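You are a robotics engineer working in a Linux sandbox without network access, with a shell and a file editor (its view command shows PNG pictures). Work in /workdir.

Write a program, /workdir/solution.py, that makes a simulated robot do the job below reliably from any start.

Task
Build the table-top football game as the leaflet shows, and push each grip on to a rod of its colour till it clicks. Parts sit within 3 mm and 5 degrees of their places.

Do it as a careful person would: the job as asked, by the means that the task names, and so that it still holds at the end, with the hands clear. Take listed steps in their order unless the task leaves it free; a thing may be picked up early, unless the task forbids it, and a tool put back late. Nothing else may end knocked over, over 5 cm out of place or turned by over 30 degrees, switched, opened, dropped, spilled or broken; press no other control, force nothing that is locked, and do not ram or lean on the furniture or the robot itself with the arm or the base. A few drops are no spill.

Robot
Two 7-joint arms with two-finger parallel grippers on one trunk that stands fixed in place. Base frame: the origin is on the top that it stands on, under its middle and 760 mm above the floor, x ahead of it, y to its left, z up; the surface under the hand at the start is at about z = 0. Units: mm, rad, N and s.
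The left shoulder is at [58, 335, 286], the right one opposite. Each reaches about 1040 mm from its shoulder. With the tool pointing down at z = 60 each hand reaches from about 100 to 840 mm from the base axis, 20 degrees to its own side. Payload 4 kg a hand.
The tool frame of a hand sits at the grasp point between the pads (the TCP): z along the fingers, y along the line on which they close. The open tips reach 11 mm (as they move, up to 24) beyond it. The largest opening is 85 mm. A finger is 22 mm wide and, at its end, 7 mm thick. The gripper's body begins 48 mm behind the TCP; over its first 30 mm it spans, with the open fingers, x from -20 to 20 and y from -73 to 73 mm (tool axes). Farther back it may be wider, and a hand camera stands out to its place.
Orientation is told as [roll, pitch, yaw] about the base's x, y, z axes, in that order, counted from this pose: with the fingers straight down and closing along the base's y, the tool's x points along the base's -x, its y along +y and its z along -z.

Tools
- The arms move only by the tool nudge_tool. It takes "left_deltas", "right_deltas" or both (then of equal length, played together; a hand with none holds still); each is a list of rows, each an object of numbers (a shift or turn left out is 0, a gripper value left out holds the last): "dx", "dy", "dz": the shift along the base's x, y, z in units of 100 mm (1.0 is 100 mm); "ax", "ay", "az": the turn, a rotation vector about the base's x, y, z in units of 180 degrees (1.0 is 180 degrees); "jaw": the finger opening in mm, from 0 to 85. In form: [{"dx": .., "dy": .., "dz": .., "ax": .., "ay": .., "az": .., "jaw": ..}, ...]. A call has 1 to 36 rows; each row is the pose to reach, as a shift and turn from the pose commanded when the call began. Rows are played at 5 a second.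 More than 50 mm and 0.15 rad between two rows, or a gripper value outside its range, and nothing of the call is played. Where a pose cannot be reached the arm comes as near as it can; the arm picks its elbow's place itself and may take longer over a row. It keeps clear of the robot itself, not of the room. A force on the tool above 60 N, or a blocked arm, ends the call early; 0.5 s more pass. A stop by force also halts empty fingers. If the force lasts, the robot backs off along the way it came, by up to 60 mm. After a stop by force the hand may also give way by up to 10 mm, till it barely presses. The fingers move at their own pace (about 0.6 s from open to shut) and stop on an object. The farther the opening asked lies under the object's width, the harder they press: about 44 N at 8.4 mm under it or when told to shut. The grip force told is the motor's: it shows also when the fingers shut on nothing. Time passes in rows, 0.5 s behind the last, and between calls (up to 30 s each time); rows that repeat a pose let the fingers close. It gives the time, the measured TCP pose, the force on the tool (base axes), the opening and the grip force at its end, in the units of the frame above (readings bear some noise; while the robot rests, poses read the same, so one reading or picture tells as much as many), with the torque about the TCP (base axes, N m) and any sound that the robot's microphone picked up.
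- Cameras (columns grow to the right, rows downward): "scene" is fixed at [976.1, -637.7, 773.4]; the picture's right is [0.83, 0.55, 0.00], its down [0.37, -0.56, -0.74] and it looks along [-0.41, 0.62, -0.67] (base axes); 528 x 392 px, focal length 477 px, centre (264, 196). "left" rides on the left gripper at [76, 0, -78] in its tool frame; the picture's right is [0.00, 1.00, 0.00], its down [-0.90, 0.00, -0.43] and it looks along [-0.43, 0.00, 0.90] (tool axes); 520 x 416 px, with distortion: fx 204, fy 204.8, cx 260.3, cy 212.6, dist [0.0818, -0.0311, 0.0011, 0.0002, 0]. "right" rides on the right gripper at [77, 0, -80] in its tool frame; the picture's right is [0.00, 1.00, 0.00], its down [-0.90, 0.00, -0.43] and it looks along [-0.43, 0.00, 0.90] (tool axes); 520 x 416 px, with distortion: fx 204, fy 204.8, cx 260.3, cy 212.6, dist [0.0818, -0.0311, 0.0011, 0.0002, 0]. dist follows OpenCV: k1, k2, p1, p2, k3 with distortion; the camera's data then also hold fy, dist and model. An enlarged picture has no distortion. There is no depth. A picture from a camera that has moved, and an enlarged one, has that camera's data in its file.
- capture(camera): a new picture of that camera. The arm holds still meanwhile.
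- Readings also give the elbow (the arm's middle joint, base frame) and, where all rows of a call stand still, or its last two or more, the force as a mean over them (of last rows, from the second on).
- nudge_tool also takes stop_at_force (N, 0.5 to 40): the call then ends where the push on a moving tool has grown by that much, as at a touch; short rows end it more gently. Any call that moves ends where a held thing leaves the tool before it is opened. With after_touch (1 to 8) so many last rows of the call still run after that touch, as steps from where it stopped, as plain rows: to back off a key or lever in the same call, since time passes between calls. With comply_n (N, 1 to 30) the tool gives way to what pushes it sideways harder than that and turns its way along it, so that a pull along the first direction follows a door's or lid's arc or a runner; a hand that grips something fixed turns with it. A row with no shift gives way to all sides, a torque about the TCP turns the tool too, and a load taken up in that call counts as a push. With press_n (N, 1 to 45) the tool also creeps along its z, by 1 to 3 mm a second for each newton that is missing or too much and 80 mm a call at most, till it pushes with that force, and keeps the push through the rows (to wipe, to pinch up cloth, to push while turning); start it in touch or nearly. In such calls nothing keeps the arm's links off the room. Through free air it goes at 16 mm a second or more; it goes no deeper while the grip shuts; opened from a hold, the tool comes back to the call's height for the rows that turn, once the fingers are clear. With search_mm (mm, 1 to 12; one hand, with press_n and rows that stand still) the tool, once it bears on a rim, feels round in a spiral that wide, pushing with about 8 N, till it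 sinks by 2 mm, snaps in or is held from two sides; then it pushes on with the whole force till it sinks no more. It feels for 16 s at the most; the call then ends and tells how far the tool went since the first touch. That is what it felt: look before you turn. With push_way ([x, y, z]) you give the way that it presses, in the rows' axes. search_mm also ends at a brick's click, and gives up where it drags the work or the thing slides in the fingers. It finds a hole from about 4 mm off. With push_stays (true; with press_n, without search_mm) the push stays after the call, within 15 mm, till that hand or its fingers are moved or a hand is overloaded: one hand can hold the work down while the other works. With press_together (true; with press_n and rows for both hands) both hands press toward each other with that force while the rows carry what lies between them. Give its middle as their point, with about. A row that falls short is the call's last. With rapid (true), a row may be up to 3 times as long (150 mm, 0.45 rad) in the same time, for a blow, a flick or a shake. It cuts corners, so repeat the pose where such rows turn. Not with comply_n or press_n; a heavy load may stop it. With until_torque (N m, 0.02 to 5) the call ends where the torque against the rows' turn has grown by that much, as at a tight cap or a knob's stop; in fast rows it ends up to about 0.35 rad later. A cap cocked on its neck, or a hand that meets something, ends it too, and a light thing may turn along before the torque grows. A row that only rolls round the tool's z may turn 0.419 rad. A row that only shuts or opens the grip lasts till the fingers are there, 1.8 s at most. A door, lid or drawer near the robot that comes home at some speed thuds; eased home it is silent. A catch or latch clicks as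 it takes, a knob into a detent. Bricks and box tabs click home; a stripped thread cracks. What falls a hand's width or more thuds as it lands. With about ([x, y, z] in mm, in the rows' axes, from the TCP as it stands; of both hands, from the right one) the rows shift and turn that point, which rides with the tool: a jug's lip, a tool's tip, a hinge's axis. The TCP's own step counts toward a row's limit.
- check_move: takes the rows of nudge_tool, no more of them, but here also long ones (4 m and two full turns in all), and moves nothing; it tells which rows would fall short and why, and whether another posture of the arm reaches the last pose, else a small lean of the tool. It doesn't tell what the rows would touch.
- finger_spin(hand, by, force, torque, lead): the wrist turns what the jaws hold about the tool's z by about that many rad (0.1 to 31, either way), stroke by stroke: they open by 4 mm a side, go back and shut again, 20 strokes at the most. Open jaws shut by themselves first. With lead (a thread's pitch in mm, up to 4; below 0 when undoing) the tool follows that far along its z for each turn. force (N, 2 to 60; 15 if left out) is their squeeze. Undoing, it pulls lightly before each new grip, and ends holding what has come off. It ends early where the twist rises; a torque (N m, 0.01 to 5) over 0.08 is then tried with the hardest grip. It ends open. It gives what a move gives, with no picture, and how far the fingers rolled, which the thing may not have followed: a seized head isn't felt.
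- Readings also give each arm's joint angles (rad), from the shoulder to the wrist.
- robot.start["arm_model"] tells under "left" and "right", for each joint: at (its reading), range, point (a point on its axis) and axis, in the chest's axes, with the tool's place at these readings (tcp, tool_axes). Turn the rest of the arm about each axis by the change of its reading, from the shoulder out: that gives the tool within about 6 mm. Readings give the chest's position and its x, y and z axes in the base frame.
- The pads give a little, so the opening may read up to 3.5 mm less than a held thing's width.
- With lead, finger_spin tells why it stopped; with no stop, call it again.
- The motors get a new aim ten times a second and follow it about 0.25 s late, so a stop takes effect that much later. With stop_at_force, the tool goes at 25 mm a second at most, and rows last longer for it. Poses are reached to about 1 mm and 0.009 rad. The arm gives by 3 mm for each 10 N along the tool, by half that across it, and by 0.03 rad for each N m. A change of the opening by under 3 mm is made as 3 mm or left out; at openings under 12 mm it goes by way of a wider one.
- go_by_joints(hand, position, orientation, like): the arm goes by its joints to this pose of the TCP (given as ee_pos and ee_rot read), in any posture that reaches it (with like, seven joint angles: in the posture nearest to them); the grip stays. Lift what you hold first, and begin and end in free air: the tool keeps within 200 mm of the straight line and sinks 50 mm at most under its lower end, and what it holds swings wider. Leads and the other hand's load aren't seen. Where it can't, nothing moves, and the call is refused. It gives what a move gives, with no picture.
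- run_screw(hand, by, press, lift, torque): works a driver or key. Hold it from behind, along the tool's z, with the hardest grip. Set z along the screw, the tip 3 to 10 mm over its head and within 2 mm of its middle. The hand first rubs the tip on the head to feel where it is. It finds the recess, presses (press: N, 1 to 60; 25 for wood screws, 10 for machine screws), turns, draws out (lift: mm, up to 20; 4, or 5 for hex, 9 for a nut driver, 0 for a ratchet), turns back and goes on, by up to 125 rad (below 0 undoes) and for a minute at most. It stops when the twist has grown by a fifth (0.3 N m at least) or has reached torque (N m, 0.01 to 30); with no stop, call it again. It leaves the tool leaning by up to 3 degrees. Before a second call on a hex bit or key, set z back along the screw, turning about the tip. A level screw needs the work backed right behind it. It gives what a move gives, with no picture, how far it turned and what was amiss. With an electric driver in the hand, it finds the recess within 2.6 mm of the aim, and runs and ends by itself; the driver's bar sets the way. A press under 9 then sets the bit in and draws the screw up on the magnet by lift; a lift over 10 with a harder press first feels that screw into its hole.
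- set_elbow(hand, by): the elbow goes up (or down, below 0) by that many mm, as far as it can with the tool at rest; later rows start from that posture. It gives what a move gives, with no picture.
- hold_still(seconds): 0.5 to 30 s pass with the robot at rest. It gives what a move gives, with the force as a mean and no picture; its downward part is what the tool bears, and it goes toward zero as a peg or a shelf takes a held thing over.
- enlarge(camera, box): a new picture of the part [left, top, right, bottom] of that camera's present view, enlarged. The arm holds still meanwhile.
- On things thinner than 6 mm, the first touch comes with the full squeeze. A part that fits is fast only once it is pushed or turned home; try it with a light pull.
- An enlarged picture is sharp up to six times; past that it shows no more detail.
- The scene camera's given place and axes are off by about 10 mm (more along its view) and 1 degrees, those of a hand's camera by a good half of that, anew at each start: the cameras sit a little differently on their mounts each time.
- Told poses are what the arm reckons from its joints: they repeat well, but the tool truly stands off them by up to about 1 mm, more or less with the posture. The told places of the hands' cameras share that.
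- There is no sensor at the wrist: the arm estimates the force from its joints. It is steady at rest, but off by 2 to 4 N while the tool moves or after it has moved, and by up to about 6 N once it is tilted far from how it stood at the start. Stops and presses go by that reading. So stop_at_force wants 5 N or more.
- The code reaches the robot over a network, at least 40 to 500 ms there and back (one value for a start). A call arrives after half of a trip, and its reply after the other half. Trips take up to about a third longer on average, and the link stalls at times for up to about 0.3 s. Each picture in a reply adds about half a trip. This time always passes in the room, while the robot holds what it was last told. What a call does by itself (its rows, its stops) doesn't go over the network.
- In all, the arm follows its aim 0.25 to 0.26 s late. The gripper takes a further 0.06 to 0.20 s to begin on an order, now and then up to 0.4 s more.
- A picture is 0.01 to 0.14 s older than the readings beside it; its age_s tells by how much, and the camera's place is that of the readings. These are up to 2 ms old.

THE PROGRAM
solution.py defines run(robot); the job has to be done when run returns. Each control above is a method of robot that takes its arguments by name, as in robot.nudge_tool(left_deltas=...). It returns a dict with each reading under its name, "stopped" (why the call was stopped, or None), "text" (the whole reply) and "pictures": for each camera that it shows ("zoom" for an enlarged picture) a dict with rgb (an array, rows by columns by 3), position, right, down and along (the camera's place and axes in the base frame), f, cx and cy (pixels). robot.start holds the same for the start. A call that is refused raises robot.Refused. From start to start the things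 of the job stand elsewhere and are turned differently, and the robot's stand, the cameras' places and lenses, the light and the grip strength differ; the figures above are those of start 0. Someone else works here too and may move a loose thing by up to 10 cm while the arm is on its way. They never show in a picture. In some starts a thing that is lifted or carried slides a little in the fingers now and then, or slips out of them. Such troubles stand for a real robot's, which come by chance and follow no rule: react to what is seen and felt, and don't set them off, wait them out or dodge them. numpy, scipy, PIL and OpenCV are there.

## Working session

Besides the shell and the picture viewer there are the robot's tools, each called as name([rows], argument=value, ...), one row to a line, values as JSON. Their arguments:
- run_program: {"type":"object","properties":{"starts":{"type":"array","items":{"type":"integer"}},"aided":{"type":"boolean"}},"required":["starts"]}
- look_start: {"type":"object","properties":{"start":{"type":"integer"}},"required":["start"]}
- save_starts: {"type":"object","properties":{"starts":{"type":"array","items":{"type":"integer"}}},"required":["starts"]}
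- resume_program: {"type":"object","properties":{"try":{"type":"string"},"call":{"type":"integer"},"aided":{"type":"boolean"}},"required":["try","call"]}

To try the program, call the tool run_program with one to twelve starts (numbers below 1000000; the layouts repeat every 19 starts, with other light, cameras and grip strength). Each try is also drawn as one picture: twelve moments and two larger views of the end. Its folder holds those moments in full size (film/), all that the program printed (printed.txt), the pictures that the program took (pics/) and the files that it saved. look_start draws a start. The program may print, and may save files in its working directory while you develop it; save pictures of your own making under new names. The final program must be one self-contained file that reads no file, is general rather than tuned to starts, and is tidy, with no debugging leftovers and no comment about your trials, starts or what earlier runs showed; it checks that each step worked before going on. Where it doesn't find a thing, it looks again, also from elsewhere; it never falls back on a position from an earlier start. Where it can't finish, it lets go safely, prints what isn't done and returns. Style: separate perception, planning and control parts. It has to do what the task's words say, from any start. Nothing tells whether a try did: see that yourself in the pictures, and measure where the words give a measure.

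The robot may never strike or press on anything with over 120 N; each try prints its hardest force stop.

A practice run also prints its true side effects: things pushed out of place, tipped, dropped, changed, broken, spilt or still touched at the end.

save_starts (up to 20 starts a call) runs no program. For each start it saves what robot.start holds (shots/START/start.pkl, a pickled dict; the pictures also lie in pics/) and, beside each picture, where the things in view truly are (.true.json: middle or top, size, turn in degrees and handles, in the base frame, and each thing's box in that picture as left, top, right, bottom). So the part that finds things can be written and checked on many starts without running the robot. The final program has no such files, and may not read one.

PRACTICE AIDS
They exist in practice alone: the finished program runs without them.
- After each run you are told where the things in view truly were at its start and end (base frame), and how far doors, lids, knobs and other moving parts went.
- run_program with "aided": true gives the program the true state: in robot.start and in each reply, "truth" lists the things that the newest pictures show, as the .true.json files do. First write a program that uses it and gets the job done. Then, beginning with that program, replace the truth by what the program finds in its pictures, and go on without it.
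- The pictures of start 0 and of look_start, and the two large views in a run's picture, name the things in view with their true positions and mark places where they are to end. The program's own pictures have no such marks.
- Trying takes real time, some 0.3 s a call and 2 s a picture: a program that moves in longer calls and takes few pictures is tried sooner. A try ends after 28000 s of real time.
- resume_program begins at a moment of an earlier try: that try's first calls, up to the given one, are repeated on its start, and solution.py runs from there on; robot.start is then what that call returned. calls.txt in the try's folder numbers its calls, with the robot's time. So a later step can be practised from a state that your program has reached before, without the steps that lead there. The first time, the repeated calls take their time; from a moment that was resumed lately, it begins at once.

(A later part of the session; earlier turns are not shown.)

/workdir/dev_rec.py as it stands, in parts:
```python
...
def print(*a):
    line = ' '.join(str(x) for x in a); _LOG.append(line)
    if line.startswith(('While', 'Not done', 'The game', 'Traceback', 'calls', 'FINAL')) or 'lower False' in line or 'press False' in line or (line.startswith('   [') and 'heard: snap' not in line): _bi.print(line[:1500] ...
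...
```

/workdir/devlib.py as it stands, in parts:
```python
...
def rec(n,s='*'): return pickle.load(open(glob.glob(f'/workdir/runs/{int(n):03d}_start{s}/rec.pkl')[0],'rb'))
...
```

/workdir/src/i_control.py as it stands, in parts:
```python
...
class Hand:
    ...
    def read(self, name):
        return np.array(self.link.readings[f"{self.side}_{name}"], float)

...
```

```bash
cd /workdir && cat src/i_control.py src/j_lookout.py
```

```text
# ======================================================================================
# Control
# ======================================================================================

class Link:
    """The line to the robot, with its latest readings."""

    def __init__(self, robot):
        self.robot, self.readings = robot, robot.start

    def call(self, name, **arguments):
        try:
            reply = getattr(self.robot, name)(**arguments)
        except self.robot.Refused as refusal:
            raise Trouble(f"the robot refused {name}: {refusal}") from refusal
        self.readings = {**self.readings, **reply}
        return reply


class Hand:
    """One arm with its fingers and its camera."""

    FAST, SLOW = (42.0, 7.0), (12.0, 3.0)  # mm and degrees for each row

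    def __init__(self, link, side):
        self.link, self.side = link, side
        self.lens = {key: link.readings["pictures"][side][key] for key in ("f", "cx", "cy")}
        self.frame = np.array(link.readings["pictures"][side]["rgb"].shape[1::-1])
        self.tool = self.sensed()  # the best knowledge of the tool's pose
        self.correction = None  # from the camera's told pose to its true one, once that is measured
        self.load = None

    def read(self, name):
        return np.array(self.link.readings[f"{self.side}_{name}"], float)

    def sensed(self):
        return pose(Rotation.from_euler("xyz", self.read("ee_rot")).as_matrix(), self.read("ee_pos")) @ TOOL_DOWN

    def station(self):
        return Station(self.tool, self.read("joint angles"))

    def opening(self):
        return int(np.clip(self.read("width").round(), 0, FULLY_OPEN))

    def holds(self):
        """Whether the hand's load is still between its fingers."""
        if self.load and self.read("width") < self.load.width - 3:
            self.load = None
        return self.load is not None

    def row(self, where):
        """The row of a move that takes the tool to a pose."""
        spin = Rotation.from_matrix(where[:3, :3] @ self.tool[:3, :3].T).as_rotvec() / np.pi
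        return dict(zip(("dx", "dy", "dz", "ax", "ay", "az"), map(float, np.r_[(where - self.tool)[:3, 3] / 100, spin])))

    def play(self, poses, jaw=None, **options):
        """Plays poses as rows, and gives the last reply."""
        for first in range(0, len(poses), 24):
            rows = [self.row(where) | ({} if jaw is None else {"jaw": float(jaw)}) for where in poses[first:first + 24]]
            where = poses[first:first + 24][-1]
            reply = self.link.call("nudge_tool", **{self.side + "_deltas": rows}, **options)
            distance, angle = apart(self.sensed(), where)
            arrived = not reply["stopped"] and distance < 3 and angle < 1.2
            self.tool = where if arrived else self.sensed()
            if reply["stopped"] or distance > 25:
                break
        return reply

    def follow(self, path, pace=FAST, jaw=None):
        """Goes along a path, starting and ending gently."""
        if not path:
            return
        path = [self.tool] + list(path)
        marks = np.r_[0, np.cumsum([max(np.divide(apart(a, b), pace)) + 1e-6 for a, b in zip(path, path[1:])])]
        count = int(marks[-1]) + 3
        steps = np.minimum(np.minimum(np.arange(1, count + 1), np.arange(count, 0, -1)) * 0.35, 1)
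        shares = np.interp(np.cumsum(steps) / steps.sum() * marks[-1], marks, range(len(path)))
        legs = np.minimum(shares.astype(int), len(path) - 2)
        reply = self.play([between(path[leg], path[leg + 1], share - leg) for leg, share in zip(legs, shares)], jaw)
        distance, angle = apart(self.tool, path[-1])
        if reply["stopped"] or distance > 6 or angle > 3:
            raise Trouble(f"the {self.side} hand did not get to {path[-1][:3, 3].round()}: {reply['stopped'] or 'out of reach'}")

    def feel_to(self, goal, force=9.0, step=5.0, **options):
        """Goes straight to a pose, but stops at a touch; tells whether it got there."""
        count = int(max(np.divide(apart(self.tool, goal), (step, 2.0)))) + 1
        reply = self.play([between(self.tool, goal, (row + 1) / count) for row in range(count)], stop_at_force=force, **options)
        return not reply["stopped"] and apart(self.tool, goal)[0] < 3

    def set_fingers(self, opening):
        self.play([self.tool], jaw=np.clip(opening, 0, FULLY_OPEN))

    def go_by_joints(self, station):
        """Swings the arm to a station; tells whether the robot found a way."""
        angles = Rotation.from_matrix((station.tool @ TOOL_DOWN)[:3, :3]).as_euler("xyz")
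        try:
            reply = self.link.call("go_by_joints", hand=self.side, position=station.tool[:3, 3].tolist(),
                                   orientation=angles.tolist(), like=station.posture.tolist())
        except Trouble:
            return False
        self.tool = self.sensed()
        if reply["stopped"]:
            raise Trouble(f"the {self.side} arm was stopped: {reply['stopped']}")
        return True

    def raise_elbow(self):
        self.link.call("set_elbow", hand=self.side, by=300)

    def look(self, points=None, margin=12.0):
        """A view that is enlarged just so far that it holds the points; without points, the widest view."""
        correction = np.eye(4) if self.correction is None else self.correction
        low, high = np.zeros(2), self.frame
        if points is not None:
            local = apply(inverse(self.tool @ CAMERA_MOUNT @ correction), points)
            scale = self.lens["f"] / np.maximum(local[:, 2:], 20)
            pixels = local[:, :2] * scale + (self.lens["cx"], self.lens["cy"])
            low, high = np.clip([(pixels - margin * scale).min(0), (pixels + margin * scale).max(0)], 0, self.frame)
        half = self.frame * np.clip(((high - low) / self.frame).max(), 1 / 6, 1) / 2
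        middle = np.clip((low + high) / 2, half, self.frame - half)
        reply = self.link.call("enlarge", camera=self.side, box=[int(round(edge)) for edge in np.r_[middle - half, middle + half]])
        view = View(reply["pictures"]["zoom"], correction)
        self.tool = view.told @ inverse(CAMERA_MOUNT)
        view.hidden = view.cover([box.corners() for box in hand_boxes(self.tool, self.opening())], 4 if self.correction is None else 0.5)
        return view


class Crew:
    """Both hands, moved along ways that the planner finds clear."""

    def __init__(self, link, planner):
        self.link, self.planner = link, planner
        self.hands = {side: Hand(link, side) for side in SIDES}

    def alone(self, side):
        """One hand, with the other out of its way."""
        self.park(self.hands[opposite(side)])
        return self.hands[side]

    def outermost_first(self):
        """The hands in the order in which they can leave: the arm that reaches further lies over the other."""
        return sorted(self.hands.values(), key=lambda hand: -np.linalg.norm(hand.tool[:2, 3]))

    def park(self, hand):
        self.travel(hand, self.planner.rest(hand.side))

    def travel(self, hand, goal):
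        """Takes a hand to a station; if it is empty, by its joints for as much of the way as there is room to."""
        start, other = hand.station(), self.hands[opposite(hand.side)].station()
        if max(apart(start.tool, goal.tool)) < 2 and (hand.load or np.abs(start.posture - goal.posture).max() < 1.2):
            return
        swings = hand.load is None and max(np.divide(apart(start.tool, goal.tool), (150, 20))) + np.abs(start.posture - goal.posture).max() > 1
        if swings and self.planner.can_swing(hand.side, start, goal, other) and hand.go_by_joints(goal):
            return
        way = self.planner.route(hand.side, start, goal, hand.opening(), hand.load, other)
        if way is None:
            raise Trouble(f"the {hand.side} hand has no clear way to {goal.tool[:3, 3].round()}")
        first, last = swings and self.planner.swing_within(hand.side, way, other) or (0, 0)
        if last:
            hand.follow([station.tool for station in way[1:first + 1]])
            way = way[last + 1:] if hand.go_by_joints(way[last]) else way[first:]
        hand.follow([station.tool for station in way])
        if abs(hand.station().posture[2] - goal.posture[2]) > 0.6:
            hand.raise_elbow()

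    def move_both(self, aims, rows=1):
        """Takes both hands to poses nearby at once."""
        deltas = {hand.side + "_deltas": [hand.row(between(hand.tool, aim, (row + 1) / rows)) for row in range(rows)] for hand, aim in aims.items()}
        reply = self.link.call("nudge_tool", **deltas)
        for hand, aim in aims.items():
            hand.tool = hand.sensed() if reply["stopped"] else aim
        return reply

    def press_home(self, pusher, holder, way, limit):
        """One hand pushes along a way and the other holds against it, till it clicks; tells whether it did.

        The arms bend under the load, so each step aims further by as much as the hands have given way."""
        wanted = {hand: hand.sensed() for hand in (pusher, holder)}
        unloaded, clicked = pusher.read("ft_force"), False
        for _ in range(40):
            aims = {}
            for hand, where in wanted.items():
                offset = (where - hand.sensed())[:3, 3]
                if hand is pusher:
                    offset += way * (3 - offset @ way)
                aims[hand] = pose(where[:3, :3] @ hand.sensed()[:3, :3].T @ hand.tool[:3, :3], hand.tool[:3, 3] + offset)
            reply = self.move_both(aims)
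            clicked = "snap" in reply["text"] or "click" in reply["text"]
            if clicked or reply["stopped"] or (unloaded - pusher.read("ft_force")) @ way > limit:
                break
        self.move_both({hand: hand.sensed() for hand in wanted}, rows=4)
        return clicked


class Lookout:
    """Takes the cameras where they are needed, and keeps the beliefs about the table true to what they see."""

    HEIGHT, CLOSE = 450, 270  # of a camera that surveys, and of one that inspects the case
    CEILING = 275  # above all that stands on the table
    # For each round of a survey: the support that a find needs, and where each hand looks (from the case: ahead, left).
    ROUNDS = ((0.66, {"left": ((-240, 60), (-130, 330), (110, 330)), "right": ((130, 0), (100, -290), (-150, -290), (-240, -60))}),
              (0.58, {"left": ((0, 0), (220, 130), (0, 470), (-300, 330)), "right": ((0, -130), (220, -200), (0, -470), (-300, -330))}))

    def __init__(self, crew):
        self.crew, self.planner, self.table = crew, crew.planner, crew.planner.table

    @contextlib.contextmanager
    def aloft(self):
        """For a while, the hands stay above anything that may stand on the table."""
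        for hand in self.crew.hands.values():
            self.crew.park(hand)
        self.planner.ceiling = self.CEILING
        try:
            yield
        finally:
            self.planner.ceiling = 0.0

    def look_down(self, side, target, radius=280, height=HEIGHT):
        hand = self.crew.alone(side)
        self.crew.travel(hand, self.planner.viewpoint(side, target, height, hand.station().posture))
        return hand.look(target[None], radius)

    def seek_case(self):
        """Roughly where the case is: by the fixed camera, or else by those on the hands."""
        where = spot_case(View(self.crew.link.call("capture", camera="scene")["pictures"]["scene"]))
        for side, spot in itertools.product(SIDES, ((500, 0), (400, 350), (150, 500))):
            if where is None:
                where = spot_case(self.look_down(side, np.array([spot[0], spot[1] if side == "left" else -spot[1], 0.0]), 600))
        if where is None:
            raise Trouble("the case is not to be seen")
        return where

    def calibrate(self, side, case):
        """Measures how a hand's camera sits on its mount; gives the pose of the case."""
        hand, tools, views, fits = self.crew.alone(side), [], [], []
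        for _ in range(9):
            station = self.planner.viewpoint(side, case[:3, 3], self.HEIGHT, hand.station().posture, tools)
            tools.append(station.tool)
            self.crew.travel(hand, station)
            view = hand.look(apply(case, CASE.points), 20)
            rough = spot_case(view)
            found = None if rough is None else fit(view, CASE, rough, anywhere(rough), reaches=(8, 4, 2, 1, 0.8))
            if found and found.support > 0.7 and found.seen > 0.4:
                views, fits, case = views[-3:] + [view], fits[-3:] + [found], levelled(found.pose, 0)
                if len(views) == 4:
                    correction, case, miss = solve_mount(views, fits)
                    if miss < 4:
                        hand.correction = correction
                        return case
        raise Trouble(f"the {side} camera's views of the case do not agree")

    def survey(self):
        """Finds the case and all loose things afresh."""
        with self.aloft():
            where = self.seek_case()
            for side, hand in self.crew.hands.items():
                if hand.correction is None:
                    where = self.calibrate(side, where)
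            self.table.case = self.table.case or Thing(CASE, where)
            self.refind_case(self.look_down("right", where[:3, 3], 200))
            things = [self.table.case] + [thing for thing in self.table.things if thing.base is not None]
            middle, views = self.table.case.pose[:3, 3], []
            for least, spots in self.ROUNDS:
                for side, spot in [(side, spot) for side in SIDES[::-1] for spot in spots[side]]:
                    with contextlib.suppress(Trouble):
                        views.append(self.look_down(side, middle + apply(turn(Z, heading(middle)), (*spot, 0))))
                things += take_stock(views, things + self.planner.stands, least)
                if len(things) > sum(STOCK.values()):
                    break
        for kind in (LEAFLET, HOLDER):
            things += [] if any(thing.kind is kind for thing in things) else self.table.loose(kind)
        self.table.things = things
        points = np.vstack([thing.points() for thing in things + self.planner.stands])
        self.table.outline = cv2.convexHull(points[:, :2].astype(np.float32))
        if not self.table.loose(LEAFLET):
            raise Trouble("the leaflet is not to be seen")

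    def refind_case(self, view):
        """Finds the case anywhere in a view."""
        case, rough = self.table.case, spot_case(view)
        if rough is not None:
            self.table.move(case, rough)
            found = fit(view, CASE, rough, on_table(rough), boxes_of(self.table.besides(case)), (8, 4, 2, 1, 0.8))
        if rough is None or found.support < 0.6:
            raise Trouble("the case is not where it was")
        self.table.move(case, found.pose)

    def cover(self, *left_out):
        """The boxes of all that may hide a thing, with each load where its hand is now."""
        for hand in self.crew.hands.values():
            if hand.load:
                hand.load.thing.pose = hand.tool @ hand.load.held
        return boxes_of(self.table.besides(*left_out))

    def check_case(self, hand, tool):
        """Measures the case anew, from a place near a pose of the hand where its camera sees the lines."""
        case = self.table.case
        self.crew.travel(hand, self.planner.peek(hand.side, tool, hand.opening(), hand.load))
        found = fit(hand.look(apply(case.pose, CASE.marks)), CASE, case.pose, near(case.pose), self.cover(case))
        if found.support < 0.7:
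            raise Trouble("the case is not where it was")
        self.table.move(case, found.pose)

    def check_loose(self, hand, thing):
        """Measures a loose thing anew from where a hand is; tells whether it lies as it was thought to."""
        def merit(found):
            return found.support + 0.3 * (thing.kind in GRIPS and hole_agrees(view, found.pose))

        view, before = hand.look(thing.points(), 15), thing.pose
        found = fit(view, thing.kind, before, on_table(before), self.cover(thing))
        if thing.kind in GRIPS + (GOAL,):
            turned = fit(view, thing.kind, before @ turn(Z, 180), on_table(before), self.cover(thing))
            conviction = thing.conviction + found.seen * (merit(found) - merit(turned))
            found, thing.conviction = turned if conviction < 0 else found, abs(conviction)
        if found.support < 0.5 or found.seen < 0.25:
            raise Trouble(f"the {thing.kind.name} is not where it was")
        thing.pose = found.pose
        distance, angle = apart(before, found.pose)
        return distance < 8 and angle < 6

    def check_load(self, hand):
        """Measures how the thing that a hand holds sits in its fingers."""
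        kind = hand.load.thing.kind
        view = hand.look(apply(hand.tool @ hand.load.held, kind.points), 8)
        start = hand.tool @ hand.load.held
        snug = fit(view, kind, start, in_fingers(hand.tool, hand.opening(), 0.8), (), (2, 1, 0.6, 0.5))
        slid = fit(view, kind, start, in_fingers(hand.tool, hand.opening(), 15), (), (8, 5, 3, 1.5, 0.8, 0.5))
        found = slid if slid.support > snug.support + 0.12 else snug
        if found.support < 0.45:
            raise Trouble(f"the {kind.name} does not sit in the fingers as it should")
        hand.load = hand.load._replace(held=inverse(hand.tool) @ found.pose)

    def check_rod(self, hand, rod):
        """Measures a rod in the case anew; gives how far it has slid and rolled from its seat, in mm and degrees."""
        seat = self.table.case.pose @ seat_of(rod.kind).pose
        start = seat @ shift(apply(inverse(seat), rod.pose[:3, 3])[0])
        view = hand.look(rod.points(), 6)
        found = fit(view, rod.kind, start, in_notches(start), self.cover(rod))
        if found.support < 0.4:
            raise Trouble(f"the {rod.kind.name} is not in its notches")
        slide, _, _, roll, _, _ = to_vector(inverse(seat) @ found.pose)
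        self.table.move(rod, found.pose @ turn(X, -np.degrees(roll)))
        return slide, np.degrees(roll)

    def sits(self, hand, part):
        """Whether a hand's camera shows a part where it was put."""
        leeway = in_notches(part.pose) if part.kind in RODS else near(part.pose)
        found = fit(hand.look(part.points(), 8), part.kind, part.pose, leeway, self.cover(part))
        slide, aside, up = apply(inverse(part.pose), found.pose[:3, 3])
        return found.support > 0.45 and np.linalg.norm([slide * (part.kind not in RODS), aside, up]) < 2.5

    def watchers(self, target):
        """Each hand in turn, with its camera close above a point of the case."""
        for side in SIDES if target[1] > 0 else SIDES[::-1]:
            hand = self.crew.alone(side)
            self.check_case(hand, self.planner.viewpoint(side, target, self.CLOSE, hand.station().posture).tool)
            yield hand

    def confirm(self, part, hands=()):
        """Makes sure that a part sits where it was put; if it does not, it counts as loose again."""
        if not any(self.sits(hand, part) for hand in itertools.chain(hands, self.watchers(part.pose[:3, 3] * (1, 1, 0)))):
            part.base = None
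            raise Trouble(f"the {part.kind.name} does not sit in its place")
```

```bash
cd /workdir && cat src/k_builder.py dev_rec.py devtruth.py devlib.py show.sh ed.py
```

```text
# ======================================================================================
# The job
# ======================================================================================

class Builder:
    """Goes through the leaflet's steps, checks each, and tries again where one goes wrong."""

    TRIES = 5
    ROD_LIMITS = (1.5, 3.0)  # how far a rod may be left off centre (mm), and its men off upright (degrees)

    def __init__(self, robot):
        link, self.table = Link(robot), Table()
        self.planner = Planner(robot.start, self.table)
        self.chooser, self.crew = Chooser(self.planner), Crew(link, self.planner)
        self.lookout = Lookout(self.crew)
        self.in_doubt = True  # whether the table has to be surveyed before the next step

    def steps(self):
        """The steps of the job: what each is called, and what does it."""
        steps = [("making room round the case", self.make_room)]
        steps += [(f"fitting the {seat.kind.name}", functools.partial(self.fit_part, seat)) for seat in SEATS]
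        steps += [(f"pushing a grip on to the {kind.name}", functools.partial(self.fit_grip, kind)) for kind in RODS]
        return steps + [("centring the rods", self.centre_rods)]

    def build(self):
        """Does the job, and gives the names of the steps that are not done."""
        steps = self.steps()
        while steps and self.insist(*steps[0]):
            steps.pop(0)
        with contextlib.suppress(Trouble):
            self.free_hands()
            for hand in self.crew.hands.values():
                self.crew.park(hand)
        return [name for name, _ in steps]

    def insist(self, name, step):
        """Tries a step till it has worked; tells whether it did."""
        for _ in range(self.TRIES):
            try:
                if self.in_doubt:
                    self.free_hands()
                    self.lookout.survey()
                    self.in_doubt = False
                step()
                return True
            except Trouble as trouble:
                print(f"While {name}: {trouble}.")
                self.in_doubt = True
        return False

    # ---- Taking and leaving ------------------------------------------------------------

    def take(self, choose):
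        """Picks up the thing of the carry that a function chooses; gives the hand and the carry."""
        for _ in range(4):
            carry = choose()
            hand, thing, grasp = self.crew.alone(carry.side), carry.thing, carry.grasp
            self.crew.travel(hand, self.planner.station(hand.side, thing.pose @ grasp.tool @ STAND_OFF))
            if self.lookout.check_loose(hand, thing):
                self.grasp(hand, thing, grasp, 4 if thing.kind is GOAL else 10)
                hand.load = Load(thing, inverse(grasp.tool), grasp.width, thing.pose)
                hand.follow(self.planner.way_up(hand.side, hand.station(), hand.load), hand.SLOW)
                return hand, carry
        raise Trouble(f"the {thing.kind.name} keeps changing its place")

    def grasp(self, hand, thing, grasp, squeeze):
        """Brings the fingers round a thing and shuts them on it."""
        if hand.feel_to(thing.pose @ grasp.tool, jaw=grasp.opening):
            hand.set_fingers(grasp.width - squeeze)
            if abs(hand.read("width") - grasp.width + 0.3) < 1.3:
                return
        self.let_go(hand, grasp.opening)
        raise Trouble(f"the fingers did not get hold of the {thing.kind.name}")

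    def let_go(self, hand, opening):
        """Opens the fingers, and backs off."""
        hand.set_fingers(opening)
        hand.load = None
        self.back_off(hand)

    def back_off(self, hand):
        hand.follow([hand.tool @ STAND_OFF], (20, 5))
        hand.set_fingers(FULLY_OPEN)

    def above(self, hand, goal):
        """The tool's pose with the hand's load above a pose."""
        return moved(goal, (0, 0, hover_height(hand.load.thing.kind))) @ inverse(hand.load.held)

    def hover(self, hand, goal):
        """Brings a hand's load above a pose, and measures how it sits in the fingers."""
        self.crew.travel(hand, self.planner.station(hand.side, self.above(hand, goal)))
        self.lookout.check_load(hand)

    def lower(self, hand, goal, depth):
        """Sets a hand's load down, feeling its way for the last stretch; tells whether it got there."""
        aim = goal @ inverse(hand.load.held)
        hand.follow([moved(aim, (0, 0, depth + 8))], hand.SLOW)
        hand.feel_to(moved(aim, (0, 0, -0.7)), step=4)
        if hand.sensed()[2, 3] < aim[2, 3] + 2:
            hand.load.thing.pose = goal
            return True
        hand.follow([self.above(hand, goal)], hand.SLOW)
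        return False

    def put_down(self, hand, place):
        """Leaves a hand's load at a free place."""
        self.hover(hand, place)
        if not self.lower(hand, place, 10):
            raise Trouble(f"there is something under the {hand.load.thing.kind.name}")
        self.let_go(hand, hand.load.width + RELEASE)

    def get_rid_of(self, hand):
        """Leaves a hand's load where it lay, or at another free place, or at the worst on what is under it."""
        for place in itertools.chain([hand.load.origin], itertools.islice(self.chooser.free_places(hand.load.thing), 6)):
            with contextlib.suppress(Trouble):
                if hand.holds():
                    return self.put_down(hand, place)
        if hand.holds():
            hand.feel_to(moved(hand.tool, (0, 0, -hand.tool[2, 3])), force=6)
        self.let_go(hand, hand.opening() + RELEASE)

    def free_hand(self, hand):
        """Leaves a hand empty, open and high above the table."""
        if hand.holds():
            self.get_rid_of(hand)
        elif hand.opening() < FULLY_OPEN - 5:
            self.let_go(hand, hand.opening() + RELEASE)
        if self.table.case is None:
            hand.follow([moved(hand.tool, (0, 0, max(0, 370 - hand.tool[2, 3])))])
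        else:
            self.crew.park(hand)

    def free_hands(self):
        """Frees both hands, the empty ones first; one that is shut in by the other gets a second turn."""
        waiting = []
        for hand in sorted(self.crew.outermost_first(), key=Hand.holds):
            try:
                self.free_hand(hand)
            except Trouble:
                waiting.append(hand)
        for hand in waiting:
            self.free_hand(hand)

    def take_for(self, kind, goal, rod=None):
        """Picks up a part in such a way that it can be fitted, by way of another place if need be."""
        for _ in range(3):
            hand, carry = self.take(lambda: self.chooser.towards(self.table.loose(kind), goal, rod))
            if apart(carry.goal, goal)[0] < 1:
                return hand, carry
            self.put_down(hand, carry.goal)
        raise Trouble(f"no hand can bring the {kind.name} to its place")

    # ---- The steps ---------------------------------------------------------------------

    def make_room(self):
        """Moves the parts that would be out of reach under the rods' ends."""
        for thing in [thing for kind in STRIPS + GRIPS for thing in self.table.loose(kind)]:
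            carry = not self.chooser.stays_in_reach(thing) and self.chooser.relay([thing], self.chooser.stays_in_reach)
            if carry:
                before = thing.pose
                hand, carry = self.take(lambda: carry if thing.pose is before else self.chooser.towards([thing], carry.goal))
                self.put_down(hand, carry.goal)

    def fit_part(self, seat):
        """Sets a part into the case."""
        case = self.table.case
        part = self.table.fitted_at(seat.kind, case.pose @ seat.pose)
        if part:
            return self.lookout.confirm(part)
        hand, carry = self.take_for(seat.kind, case.pose @ seat.pose)
        local = inverse(case.pose) @ carry.goal
        for _ in range(3):
            self.lookout.check_case(hand, self.above(hand, case.pose @ local))
            self.hover(hand, case.pose @ local)
            if self.lower(hand, case.pose @ local, seat.depth):
                carry.thing.base = case
                self.let_go(hand, carry.grasp.width + RELEASE)
                return self.lookout.confirm(carry.thing, [hand])
        raise Trouble(f"the {seat.kind.name} does not go down into its place")

    def fit_grip(self, kind):
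        """Pushes a grip on to a rod while the other hand holds the rod's short end."""
        rod = self.table.fitted(kind)[0]
        if self.table.fitted_at(GRIP_OF[kind], rod.pose @ GRIP_ON_ROD):
            return
        pusher, carry = self.take_for(GRIP_OF[kind], rod.pose @ GRIP_ON_ROD, rod)
        holder, grip, local = self.crew.hands[opposite(pusher.side)], carry.thing, inverse(rod.pose) @ carry.goal

        def aim(back, up=0.0):
            return rod.pose @ shift(back, 0, up) @ local @ inverse(pusher.load.held)

        self.lookout.check_case(pusher, self.above(pusher, rod.pose @ shift(RUN_UP) @ local))
        self.lookout.check_rod(pusher, rod)
        self.hover(pusher, rod.pose @ shift(RUN_UP) @ local)
        pusher.follow([aim(RUN_UP)], pusher.SLOW)
        self.crew.travel(holder, self.planner.station(holder.side, rod.pose @ carry.brace.tool @ STAND_OFF))
        self.lookout.check_rod(holder, rod)
        self.grasp(holder, rod, carry.brace, 6)
        for up in (0, 1, -1):
            self.lookout.check_rod(pusher, rod)
            self.lookout.check_load(pusher)
            pusher.follow([aim(GRIP_DEPTH + 4.5, up)], pusher.SLOW)
            if self.crew.press_home(pusher, holder, -rod.pose[:3, 0], 46):
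                break
            pusher.feel_to(aim(RUN_UP), force=20)
        else:
            raise Trouble("the grip did not click")
        pusher.load, grip.pose, grip.base = None, rod.pose @ local, rod
        holder.set_fingers(carry.brace.opening)
        self.set_right(pusher, rod, self.lookout.check_rod(pusher, rod)[0], 0)
        for hand in self.crew.outermost_first():
            self.back_off(hand)

    def set_right(self, hand, rod, slide, roll):
        """With a hand on a rod's grip, undoes the rod's slide and roll, and opens the fingers."""
        hand.feel_to(rod.pose @ shift(-slide) @ turn(X, -roll) @ inverse(rod.pose) @ hand.tool)
        self.table.move(rod, rod.pose @ shift(-slide))
        hand.set_fingers(2 * GRIP_RADIUS + RELEASE)

    def centre_rods(self):
        """Inspects the rods, and corrects those that are off centre or whose men lean."""
        rods = [self.table.fitted(kind)[0] for kind in RODS]
        for _ in range(8):
            watcher = next(self.lookout.watchers(self.table.case.pose[:3, 3]))
            errors = {rod: self.lookout.check_rod(watcher, rod) for rod in rods}
            rod = max(rods, key=lambda rod: np.abs(np.divide(errors[rod], self.ROD_LIMITS)).max())
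            if np.all(np.abs(errors[rod]) < self.ROD_LIMITS):
                return
            grip = self.table.fitted_at(GRIP_OF[rod.kind], rod.pose @ GRIP_ON_ROD)
            side, grasp = self.chooser.hold_on(grip)
            hand = self.crew.alone(side)
            self.crew.travel(hand, self.planner.station(side, grip.pose @ grasp.tool @ STAND_OFF))
            self.lookout.check_rod(hand, rod)
            self.grasp(hand, grip, grasp, 4)
            self.set_right(hand, rod, *errors[rod])
            self.back_off(hand)
        raise Trouble("a rod does not stay centred and upright")


def run(robot):
    left_undone = Builder(robot).build()
    print("Not done: " + "; ".join(left_undone) + "." if left_undone else "The game is built.")


# ---- development only: recording ----
import pickle as _pickle, traceback as _tb, sys as _sys, time as _time
np.set_printoptions(precision=2, suppress=True, linewidth=220)
KINDS = {k.name: k for k in (CASE,) + tuple(STOCK)}
import builtins as _bi
_LOG = []
def print(*a):
    line = ' '.join(str(x) for x in a); _LOG.append(line)
    if line.startswith(('While', 'Not done', 'The game', 'Traceback', 'calls', 'FINAL')) or 'lower False' in line or 'press False' in line or (line.startswith('   [') and 'heard: snap' not in line): _bi.print(line[:1500] if 'Traceback' in line else line[:170])
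class Recorder:
    def __init__(s, robot):
        s._r = robot; s.start = robot.start; s.Refused = robot.Refused; s.log = []; s.meta = {}; s.fits = []; s.seen = {}; s.note(robot.start)
    def note(s, reply):
        if reply.get('truth'):
            s.newest = reply['truth']
            for t in s.newest: s.seen[t['name'], tuple(t['centre'])] = t
    newest = []
    def __getattr__(s, name):
        def call(**kw):
            try: reply = getattr(s._r, name)(**kw)
            except s.Refused as e:
                s.log.append((name, kw, str(e))); print('   [%d] REFUSED' % len(s.log), name, str(e)[:150]); raise
            slim = dict(reply)
            if name in ('enlarge', 'capture'):
                slim['pictures'] = {k: {**p, 'rgb': cv2.imencode('.png', np.ascontiguousarray(p['rgb']))[1].tobytes()} for k, p in slim['pictures'].items()}
            else: slim.pop('pictures', None)
            s.log.append((name, kw, slim)); s.note(reply)
            extra = [l for l in reply['text'].split('\n') if l.strip() and not l.startswith(('time', 'left_', 'right_', 'chest', 'truth', 'Pic', 'pic', 'left joints allow', 'right joints allow'))]
            if reply['stopped'] or (extra and name not in ('enlarge', 'capture', 'set_elbow')): print('   [%d %s]' % (len(s.log), name), reply['stopped'], '|', ' / '.join(extra)[:200])
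            return reply
        return call
    def save(s):
        if not hasattr(s._r, 'replaying') or s._r.replaying is not True: _pickle.dump(dict(start=s.start, log=s.log, meta=s.meta, fits=s.fits), open('rec.pkl', 'wb')); open('log.txt', 'w').write('\n'.join(_LOG) + '\n')
def terr(kind, p, truth=None):
    c = [(t, truth_pose(t)[1]) for t in (REC.newest if truth is None else truth) if truth_pose(t)[0] is kind]
    if not c: return '(?)'
    e, t = min(c, key=lambda t: np.linalg.norm(t[1][:3, 3] - p[:3, 3])); d = inverse(t) @ p; a = heading(d[:3, 0])
    if kind in STRIPS + (HOLDER,): a = (a + 90) % 180 - 90
    return '(%.1f %.1f %.1f|%.1f%s)' % (*d[:3, 3], a, '' if e['tilt'] in (0, 90) else ' tilt %s' % e['tilt'])
def _hooks():
    global fit, solve_mount, take_stock
    fit0, look0, mount0, stock0, insist0, take0, lower0, press0 = fit, Hand.look, solve_mount, take_stock, Builder.insist, Builder.take, Builder.lower, Crew.press_home
    def fit(view, kind, start, leeway, cover=(), reaches=(5, 3, 1.5, 0.8, 0.6)):
        f = fit0(view, kind, start, leeway, cover, reaches); fr = _sys._getframe(1)
        while fr.f_code.co_name.startswith('<'): fr = fr.f_back
        who = fr.f_code.co_name
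        if who != 'best_fit':
            REC.fits.append(dict(call=getattr(view, 'call', 0), who=who, kind=kind.name, start=start, leeway=tuple(leeway), cover=[tuple(b) for b in cover], reaches=reaches, pose=f.pose, support=f.support, seen=f.seen))
            if who != 'calibrate' or f.support < 0.9: print('  %3d %-12s %-16s s%.2f v%.2f d%s err%s' % (getattr(view, 'call', 0), who, kind.name, f.support, f.seen, (to_vector(inverse(start) @ f.pose) * [1, 1, 1, 57.3, 57.3, 57.3]).round(1), terr(kind, f.pose)))
        return f
    def look(h, *a, **k):
        v = look0(h, *a, **k); v.call = len(REC.log); fr = _sys._getframe(1)
        REC.meta[v.call] = dict(tag=fr.f_code.co_name, side=h.side, opening=h.opening(), correction=h.correction); return v
    def solve_mount(v, f):
        r = mount0(v, f); print('  mount', to_vector(r[0]) * [1, 1, 1, 1e3, 1e3, 1e3], 'miss %.1f' % r[2], terr(CASE, r[1])); return r
    def take_stock(views, known, least):
        L = stock0(views, known, least); T = [t for v in views for t in REC.log[v.call - 1][2].get('truth', [])]
        REC.meta['stock', len(REC.log)] = dict(calls=[v.call for v in views], known=[(t.kind.name, t.pose) for t in known], based=[t.base is not None for t in known], least=least)
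        print('  stock', ' '.join(t.kind.name.replace(' ', '')[:7] + terr(t.kind, t.pose, T) for t in L)); return L
    def insist(b, name, step):
        print('==', name, 'call', len(REC.log), 't %.0f' % b.crew.link.readings['time']); return insist0(b, name, step)
    def take(b, choose):
        h, c = take0(b, choose); print('  took', h.side, 'cost %.1f lean %.0f open +%.0f width %.1f' % (c.cost, np.degrees(np.arccos(min(1, -h.tool[2, 2]))), c.grasp.opening - c.grasp.width, h.read('width')), 'to', c.goal[:3, 3].round()); return h, c
    def lower(b, h, goal, depth):
        aim = goal @ inverse(h.load.held); r = lower0(b, h, goal, depth); print('  lower', r, (h.sensed() - aim)[:3, 3], h.read('ft_force')); return r
    def press(c, p, h, way, limit):
        n = len(REC.log); r = press0(c, p, h, way, limit)
        print('  press', r, ' '.join('%.0f' % (-np.dot(x[2][p.side + '_ft_force'], way)) for x in REC.log[n:])); return r
    Hand.look, Builder.insist, Builder.take, Builder.lower, Crew.press_home = look, insist, take, lower, press
_hooks(); _run0 = run
def run(robot):
    global REC
    REC = Recorder(robot); t0 = _time.process_time()
    try: _run0(REC)
    except Exception: print(_tb.format_exc()[-1500:])
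    print('calls', len(REC.log), 'cpu %.0f' % (_time.process_time() - t0))
    REC.save()
def truth_pose(t):
    """(kind, pose) in my frames from a truth entry (upright things only)"""
    n=t['name']; c=np.array(t['centre'],float); yaw=t['yaw']
    if 'case' in n: return CASE,shift(c[0],c[1],0)@turn(Z,yaw)
    if 'leaflet' in n: return LEAFLET,shift(c[0],c[1],0)@turn(Z,yaw-90)@shift(96.5)
    if 'holder' in n: return HOLDER,shift(c[0],c[1],0)@turn(Z,yaw-90)
    for k in RODS:
        if k.name==n: return k,shift(*c)@turn(Z,yaw-90)@shift(-10,0,9)
    for k in GRIPS:
        if k.name==n: return k,shift(*c)@turn(Z,yaw-90)
    for k in STRIPS+(GOAL,):
        if k.name==n: return k,shift(*c)@turn(Z,yaw)
    return None,None
import glob,pickle,time,json,sys
for f in sorted(glob.glob('/workdir/src/[a-z]_*.py')): exec(compile(open(f).read(),f,'exec'))
exec(open('/workdir/devtruth.py').read())
np.set_printoptions(precision=2,suppress=True,linewidth=220)
def rec(n,s='*'): return pickle.load(open(glob.glob(f'/workdir/runs/{int(n):03d}_start{s}/rec.pkl')[0],'rb'))
def unpack(p): return {**p,'rgb':cv2.imdecode(np.frombuffer(p['rgb'],np.uint8),1)}
def pic(R,k): return unpack(next(iter(R['log'][k-1][2]['pictures'].values())))
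def view_of(R,k,corr=None):
    m=R['meta'].get(k,{}); c=corr if corr is not None else m.get('correction'); v=View(pic(R,k),np.eye(4) if c is None else c)
    if 'side' in m: v.tool=v.told@inverse(CAMERA_MOUNT); v.hidden=v.cover([b.corners() for b in hand_boxes(v.tool,m['opening'])],0.5)
    return v
def canvas(R,k,s=1): return cv2.resize(pic(R,k)['rgb'][:,:,::-1],None,fx=s,fy=s,interpolation=cv2.INTER_CUBIC)
def dots(im,v,pts,col,s=1,r=0):
    for p in v.project(pts)[0]:
        if np.abs(p).max()<5000: cv2.circle(im,tuple(int(round(x)) for x in (p+0.5)*s-0.5),r,col,-1)
def sheet(ims,cols,name='a'):
    h=max(i.shape[0] for i in ims); w=max(i.shape[1] for i in ims)
    ims=[cv2.copyMakeBorder(i,0,h-i.shape[0],0,w-i.shape[1],0) for i in ims]
    while len(ims)%cols: ims.append(np.zeros_like(ims[0]))
    cv2.imwrite(f'/workdir/v/{name}.png',np.vstack([np.hstack(ims[i:i+cols]) for i in range(0,len(ims),cols)]))
KINDS = {k.name: k for k in (CASE,STAND) + tuple(STOCK)}
def terr(kind, p, truth):
    c = [(t, truth_pose(t)[1]) for t in truth if truth_pose(t)[0] is kind]
    if not c: return '(?)'
    e, t = min(c, key=lambda t: np.linalg.norm(t[1][:3, 3] - p[:3, 3])); d = inverse(t) @ p; a = heading(d[:3, 0])
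    if kind in STRIPS + (HOLDER,): a = (a + 90) % 180 - 90
    return '(%.1f %.1f %.1f|%.1f%s)' % (*d[:3, 3], a, '' if e['tilt'] in (0, 90) else ' tilt %s' % e['tilt'])
def stocks(R):
    for k,m in R['meta'].items():
        if isinstance(k,tuple):
            yield k[1],[view_of(R,c) for c in m['calls']],[Thing(KINDS[n],p,base=(None if n in ('leaflet','rod holder') or 'wanted' not in m and not b else 1)) for (n,p),b in zip(m['known'],m.get('based',[1]*99))],m.get('least',0.45),[t for c in m['calls'] for t in R['log'][c-1][2].get('truth',[])]
def refit(R,f,**k):
    a=dict(view=view_of(R,f['call']),kind=KINDS[f['kind']],start=f['start'],leeway=Leeway(*f['leeway']),cover=[Box(*b) for b in f['cover']],reaches=f['reaches']); a.update(k); return fit(**a)
def overlay(R,call,kind,where,cover=(),s=1.5):
    v=view_of(R,call); im=canvas(R,call,s); G=outline_samples(v,kind,where)
    if len(kind.marks): G.append((*line_samples(v,kind,where),'line'))
    for p,n,c in G:
        if len(p):
            o=measure_offsets(v,p,n,c,0.6); hid=(v.read(v.hidden,v.project(p)[0],1.0)>0.1)|blocked(v.eye,p,cover)
            dots(im,v,p[~hid&np.isfinite(o)],(0,255,0),s,1); dots(im,v,p[~hid&~np.isfinite(o)],(255,0,255),s,1); dots(im,v,p[hid],(128,128,128),s,0)
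    cv2.putText(im,str(call),(5,20),0,0.7,(0,255,255),2); return im
def state(a):
    """a Builder (present code) in the state that replay.py saved"""
    import os,subprocess,types
    f='v/state_%s.pkl'%a.replace(':','_')
    if not os.path.exists(f): subprocess.run([sys.executable,'replay.py',a])
    S=pickle.load(open(f,'rb')); B=Builder(types.SimpleNamespace(start=S['start'])); T=B.table; B.crew.link.readings={**B.crew.link.readings,**S['readings']}
    T.things=[Thing(KINDS[n],p) for n,p,_ in S['things']]; T.outline=S['outline']; T.case=next((t for t in T.things if t.kind is CASE),None)
    for t,(_,_,b) in zip(T.things,S['things']): t.base=None if b is None else T.things[b]
    for s,h in S['hands'].items():
        H=B.crew.hands[s]; H.tool,H.correction=h['tool'],h['correction']; H.load=h['load'] and Load(T.things[h['load'][0]],*h['load'][1:])
    return B
def why_route(P,side,start,goal,opening,load=None,other=None):
    g0=P.gaps
    def gaps(side,tools,postures,opening,ignore=(),load=None,other=None):
        r=g0(side,tools,postures,opening,ignore,load,other); print('  room',r.round().astype(int)[:60], 'other', P.gaps_to_other(side,np.asarray(tools),postures,other).min() if other else '', 'zmax',np.asarray(tools)[:,2,3].max().round()); return r
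    P.gaps=gaps; r=P.route(side,start,goal,opening,load,other); del P.gaps; print('route',r is not None)
#!/bin/bash
# show.sh RUN START FROM TO : log lines between calls
awk -v a=$3 -v b=$4 '{n=-1; if (match($0,/^ +\[?[0-9]+[] ]/)) {s=substr($0,RSTART,RLENGTH); gsub(/[^0-9]/,"",s); n=s+0; cur=n} if (cur>=a && cur<=b) print}' runs/$(printf %03d $1)_start$2/log.txt | grep -v "^  stock\|stops so far: [0-9]*$" | sed 's/  */ /g' | cut -c1-${5:-170}
def sub(p,a,b):
    p=p if '.' in p else __import__('glob').glob('/workdir/src/%s*.py'%p)[0]
    s=open(p).read(); assert s.count(a)==1,(p,s.count(a),a); open(p,'w').write(s.replace(a,b))
def cut(p,a,z,b):
    p=p if '.' in p else __import__('glob').glob('/workdir/src/%s*.py'%p)[0]
    s=open(p).read(); i=s.index(a); j=s.index(z,i) if z else len(s); open(p,'w').write(s[:i]+b+s[j:])
```

```bash
cd /workdir && ./show.sh 21 13 100 260 200; ls runs/021_start13
```

```text
 105 sits goal s0.89 v0.95 d[-0.4 0.6 1.1 -0. -0.4 -0. ] err(1.3 -0.8 -0.0|0.4)
== fitting the red defence rod call 105 t 328
 107 check_loose red defence rod s0.84 v0.95 d[ 0.4 0.3 0. -0. 0. 0.1] err(1.0 -0.9 0.0|-0.4)
 took right cost 1.3 lean 0 open +14 width 12.0 to [ 395. -246. 50.]
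 114 check_case case s1.00 v0.86 d[-0.1 -0.4 0.5 0. -0.2 0.1] err(0.8 -0.2 0.6|0.6)
 115 check_load red defence rod s0.84 v0.59 d[ 0.3 0.4 -0.4 0.2 0.1 -0.5] err(1.1 1.1 0.1|-0.0)
 115 check_load red defence rod s0.81 v0.60 d[-0.1 0.4 -0.8 0.2 0.3 -0.5] err(0.7 1.1 -0.4|-0.0)
 lower True [-0.08 1. -0.26] [ 0. 0.9 -1.3]
 121 sits red defence rod s0.86 v0.89 d[-0.4 -0.4 -0.1 -0.1 -0. 0. ] err(0.7 1.1 0.8|-0.4)
== fitting the red attack rod call 121 t 366
 123 check_loose red attack rod s0.77 v0.95 d[ 0.4 0.2 0.1 -0. 0. 0.1] err(0.8 -0.5 0.0|0.5)
 took right cost 1.1 lean 12 open +14 width 12.0 to [ 484. -326. 50.]
 128 check_case case s1.00 v0.53 d[-0.1 -0.3 -0.5 0. -0.1 -0. ] err(0.6 -0.5 0.1|0.5)
 130 check_load red attack rod s0.89 v0.70 d[-0.4 0.1 -0.3 -0.5 0.4 -0.4] err(1.0 1.2 -0.5|0.1)
 130 check_load red attack rod s0.90 v0.70 d[-1. 0.2 -1. -0.5 0.5 -0.4] err(0.5 1.2 -1.2|0.1)
 lower True [ 0.42 1.08 -0.08] [-0.5 -0.2 -1.4]
 136 sits red attack rod s0.84 v0.90 d[-0.3 0.6 -0. -0.1 -0. -0.3] err(0.6 1.4 0.1|0.3)
== fitting the blue attack rod call 136 t 402
 138 check_loose blue attack rod s0.76 v0.96 d[ 0.1 -0.5 0.1 0. -0. -0.1] err(-0.6 0.7 0.1|0.4)
 took right cost 1.4 lean 12 open +14 width 12.0 to [ 439. -286. 49.]
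 143 check_case case s1.00 v0.79 d[0.1 0.2 0.1 0. 0. 0. ] err(0.8 -0.3 0.3|0.5)
 144 check_load blue attack rod s0.80 v0.77 d[-0.8 -0. -0.5 0. -1.1 -0. ] err(-0.7 -1.1 2.9|0.5)
 144 check_load blue attack rod s0.90 v0.80 d[-0.6 0. -3.2 0.1 0.2 0.1] err(-0.5 -1.0 0.2|0.5)
 lower False [ 0.02 0.78 70.5 ] [ 1. -0.3 -2.1]
 148 check_case case s1.00 v0.78 d[-0.1 -0.1 -0.3 -0. 0. 0. ] err(0.7 -0.4 -0.0|0.5)
 149 check_load blue attack rod s0.85 v0.76 d[-0.1 -0.1 -0.7 0.2 -0.9 -0. ] err(-1.7 -0.7 1.5|-0.4)
 149 check_load blue attack rod s0.88 v0.79 d[ 0.3 -0.1 -2.8 0.5 0. -0. ] err(-1.4 -0.8 -0.5|-0.4)
 lower True [0.39 1.49 1.76] [ 2.1 -0.7 2.3]
 155 sits blue attack rod s0.80 v0.90 d[ 1.1 0.1 -0.1 -0.4 0. 0.1] err(-0.5 -0.4 -0.0|-0.3)
== fitting the blue defence rod call 155 t 444
 157 check_loose blue defence rod s0.84 v1.00 d[-0.7 -0.3 0.1 -0. -0. 0.2] err(-0.6 1.0 0.1|0.5)
 took right cost 1.8 lean 12 open +14 width 12.0 to [ 529. -366. 49.]
 163 check_case case s1.00 v0.70 d[-0.1 0.6 0.6 -0.1 0.1 -0.1] err(0.6 0.2 0.6|0.5)
 165 check_load blue defence rod s0.86 v0.72 d[-0.4 0. -0.3 0.2 0.1 -0.2] err(-0.3 -0.7 0.8|0.2)
 165 check_load blue defence rod s0.85 v0.74 d[-0.3 0. -1.4 0.2 0. -0.2] err(-0.3 -0.7 -0.3|0.3)
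 lower True [-0.08 0.97 0.08] [-3. 0.3 0.8]
 171 sits blue defence rod s0.85 v0.88 d[-0.1 -0.1 -0.1 -0.5 0. 0.2] err(-0.1 -0.9 0.3|-0.3)
== fitting the side rail call 171 t 485
 173 check_loose side rail s0.94 v1.00 d[-2.9 -0.8 0.1 -0. -0. -0. ] err(-1.0 0.5 0.0|-0.4)
 took right cost 0.1 lean 0 open +14 width 16.0 to [ 409. -365. 61.]
 178 check_case case s1.00 v0.75 d[-0. 0. -0.5 -0. -0. 0. ] err(0.6 0.2 0.2|0.5)
 180 check_load side rail s0.89 v0.47 d[ 0.1 -0.1 -0.3 -0. -0.3 0.1] err(-1.0 -0.4 -1.2|-0.4)
 180 check_load side rail s0.82 v0.47 d[-0. -0.1 -1.5 0. -0.4 0.1] err(-1.2 -0.4 -2.4|-0.4)
 lower True [-0.69 0.89 -0.36] [1.9 1.6 0.6]
 186 sits side rail s0.96 v0.87 d[ 0.2 0.1 -0.4 -0. -0. 0. ] err(-0.6 -0.1 -0.4|-0.4)
== fitting the side rail call 186 t 523
 188 check_loose side rail s0.88 v1.00 d[-3.3 -0.6 -0.1 -0. -0. 0.1] err(-1.2 0.8 -0.2|-0.3)
 took right cost 0.1 lean 0 open +14 width 16.0 to [ 515. -245. 60.]
 193 check_case case s1.00 v0.75 d[ 0.4 -0. -0.1 -0. -0. -0. ] err(1.6 -0.5 0.0|0.5)
 195 check_load side rail s0.81 v0.47 d[ 0.2 0.4 0.5 0. -0.1 0.2] err(-0.8 1.1 -0.3|-0.3)
 195 check_load side rail s0.79 v0.45 d[ 0.3 0.3 2.7 -0. -0.7 0.1] err(-0.7 0.9 1.8|-0.3)
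 [197 nudge_tool] stopped in row 10 (right hand): the force on the tool changed by as much as was asked; the commanded pose now lies on the row's line, as far along as the tool got | stopped in row 10
 lower False [ 0.63 0.31 43.89] [-0.6 0.5 -8.3]
 [199 nudge_tool] stopped in row 6 (right hand): the held thing left the tool; the commanded pose is now the measured one | heard: thud / stopped in row 6 (right hand): the held thing left the tool; t
While fitting the side rail: the right hand did not get to [ 527. -203. 215.]: stopped in row 6 (right hand): the held thing left the tool; the commanded pose is now the measured one.
 206 refind_case case s1.00 v0.88 d[-0.7 -0.2 0.2 -0. 0.1 0.4] err(0.8 -0.8 0.2|0.4)
While fitting the side rail: the part is not to be found.
 243 refind_case case s1.00 v0.88 d[ 1.1 -0.1 0.2 0. 0.1 0.4] err(0.6 -0.7 0.2|0.4)
While fitting the side rail: the part is not to be found.
calls.txt
film
film.png
log.txt
pics
printed.txt
rec.pkl
solution.py
```

```bash
cd /workdir && cat t_ov.py; python3 - <<'E'
exec(open('devlib.py').read())
R=rec(21,13)
for k in range(188,202):
    n,kw,r=R['log'][k-1]
    if isinstance(r,str): print(k,n,r); continue
    print(k,n,len(kw.get('right_deltas',[])),r.get('right_ee_pos'),r.get('right_ee_rot'),r.get('right_ft_force'),r.get('right_width'),r['stopped'] and r['stopped'][:60])
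    for t in r.get('truth',[]):
        if t['name']=='side rail' or 'case' in t['name']: print('     ',t['name'],t['centre'],t['yaw'],t['tilt'])
E
python3 t_ov.py 21:13:193,195
```

```text
exec(open('devlib.py').read())
# t_ov.py RUN:START:call,call ...  (best stored fit of each call)
ims=[]
for a in sys.argv[1:]:
  n,s,cs=a.split(':'); R=rec(n,s)
  for c in map(int,cs.split(',')):
    F=[f for f in R['fits'] if f['call']==c]
    if not F: ims.append(canvas(R,c)); continue
    f=max(F,key=lambda f:f['support']); ims.append(overlay(R,c,KINDS[f['kind']],f['pose'],[Box(*b) for b in f['cover']],1))
sheet(ims,3)
188 enlarge 0 None None None None None
      football game case [461.0, -304.0, 41.0] -42.0 0
      side rail [408.0, -365.0, 60.0] 139.0 0
      side rail [658.0, -100.0, 6.0] 133.0 0
189 nudge_tool 20 [698.6, -144.8, 25.2] [0.0, -0.002, 2.316] [-0.5, 1.6, -1.7] 30.0 None
      football game case [461.0, -304.0, 41.0] -42.0 0
      side rail [408.0, -365.0, 60.0] 139.0 0
      side rail [658.0, -100.0, 6.0] 133.0 0
190 nudge_tool 1 [699.2, -144.7, 26.0] [0.001, 0.005, 2.316] [1.3, -1.0, -0.3] 16.0 None
      football game case [461.0, -304.0, 41.0] -42.0 0
      side rail [408.0, -365.0, 60.0] 139.0 0
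      side rail [658.0, -100.0, 6.0] 133.0 0
191 nudge_tool 6 [698.9, -144.5, 70.9] [0.001, 0.003, 2.316] [0.7, -0.6, -1.8] 16.0 None
      football game case [461.0, -304.0, 41.0] -42.0 0
      side rail [408.0, -365.0, 60.0] 139.0 0
      side rail [658.0, -100.0, 51.0] 133.0 0
192 nudge_tool 8 [525.9, -202.2, 215.2] [-0.003, -0.002, 2.419] [1.4, -2.5, -1.2] 16.0 None
      football game case [461.0, -304.0, 41.0] -42.0 0
      side rail [408.0, -365.0, 60.0] 139.0 0
      side rail [480.0, -162.0, 196.0] 139.0 1
193 enlarge 0 None None None None None
      football game case [461.0, -304.0, 41.0] -42.0 0
      side rail [408.0, -365.0, 60.0] 139.0 0
      side rail [481.0, -162.0, 196.0] 139.0 1
194 nudge_tool 6 [559.3, -284.1, 124.8] [0.0, -0.004, 2.418] [-0.5, -0.2, 0.0] 16.0 None
      football game case [461.0, -304.0, 41.0] -42.0 0
      side rail [408.0, -365.0, 60.0] 139.0 0
      side rail [514.0, -244.0, 105.0] 139.0 0
195 enlarge 0 None None None None None
      football game case [461.0, -304.0, 41.0] -42.0 0
      side rail [408.0, -365.0, 60.0] 139.0 0
      side rail [514.0, -244.0, 106.0] 139.0 0
196 nudge_tool 3 [560.2, -284.3, 115.6] [0.003, 0.002, 2.412] [2.0, -0.3, 0.1] 16.0 None
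      football game case [461.0, -304.0, 41.0] -42.0 0
      side rail [408.0, -365.0, 60.0] 139.0 0
      side rail [515.0, -244.0, 96.0] 138.0 0
197 nudge_tool 10 [559.8, -284.8, 87.9] [0.007, 0.009, 2.412] [-0.4, 0.8, 1.2] 16.0 stopped in row 10 (right hand): the force on the tool change
      football game case [461.0, -304.0, 41.0] -42.0 0
      side rail [408.0, -365.0, 60.0] 139.0 0
      side rail [515.0, -245.0, 74.0] 138.0 5
198 nudge_tool 6 [560.9, -285.2, 123.5] [-0.009, -0.011, 2.409] [-0.6, 0.5, -8.3] 16.8 None
      football game case [465.0, -306.0, 56.0] -39.0 11
      side rail [412.0, -370.0, 58.0] 141.0 11
      side rail [516.0, -245.0, 109.0] 138.0 8
199 nudge_tool 6 [527.5, -202.3, 215.7] [-0.002, -0.007, 2.411] [2.3, 1.5, 1.5] 6.4 stopped in row 6 (right hand): the held thing left the tool;
      football game case [442.0, -248.0, 41.0] -15.0 0
      side rail [423.0, -326.0, 60.0] 165.0 0
      side rail [483.0, -127.0, 51.0] 146.0 8
200 nudge_tool 1 [527.4, -202.2, 215.4] [-0.002, -0.009, 2.411] [1.1, 0.3, 1.5] 14.4 None
      football game case [442.0, -248.0, 41.0] -15.0 0
      side rail [423.0, -326.0, 60.0] 165.0 0
      side rail [483.0, -127.0, 51.0] 146.0 8
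201 nudge_tool 7 [527.6, -202.4, 310.8] [-0.002, -0.009, 2.412] [0.2, 1.0, -1.4] 14.4 None
      football game case [442.0, -248.0, 41.0] -15.0 0
      side rail [423.0, -326.0, 60.0] 165.0 0
      side rail [483.0, -127.0, 51.0] 146.0 8
```

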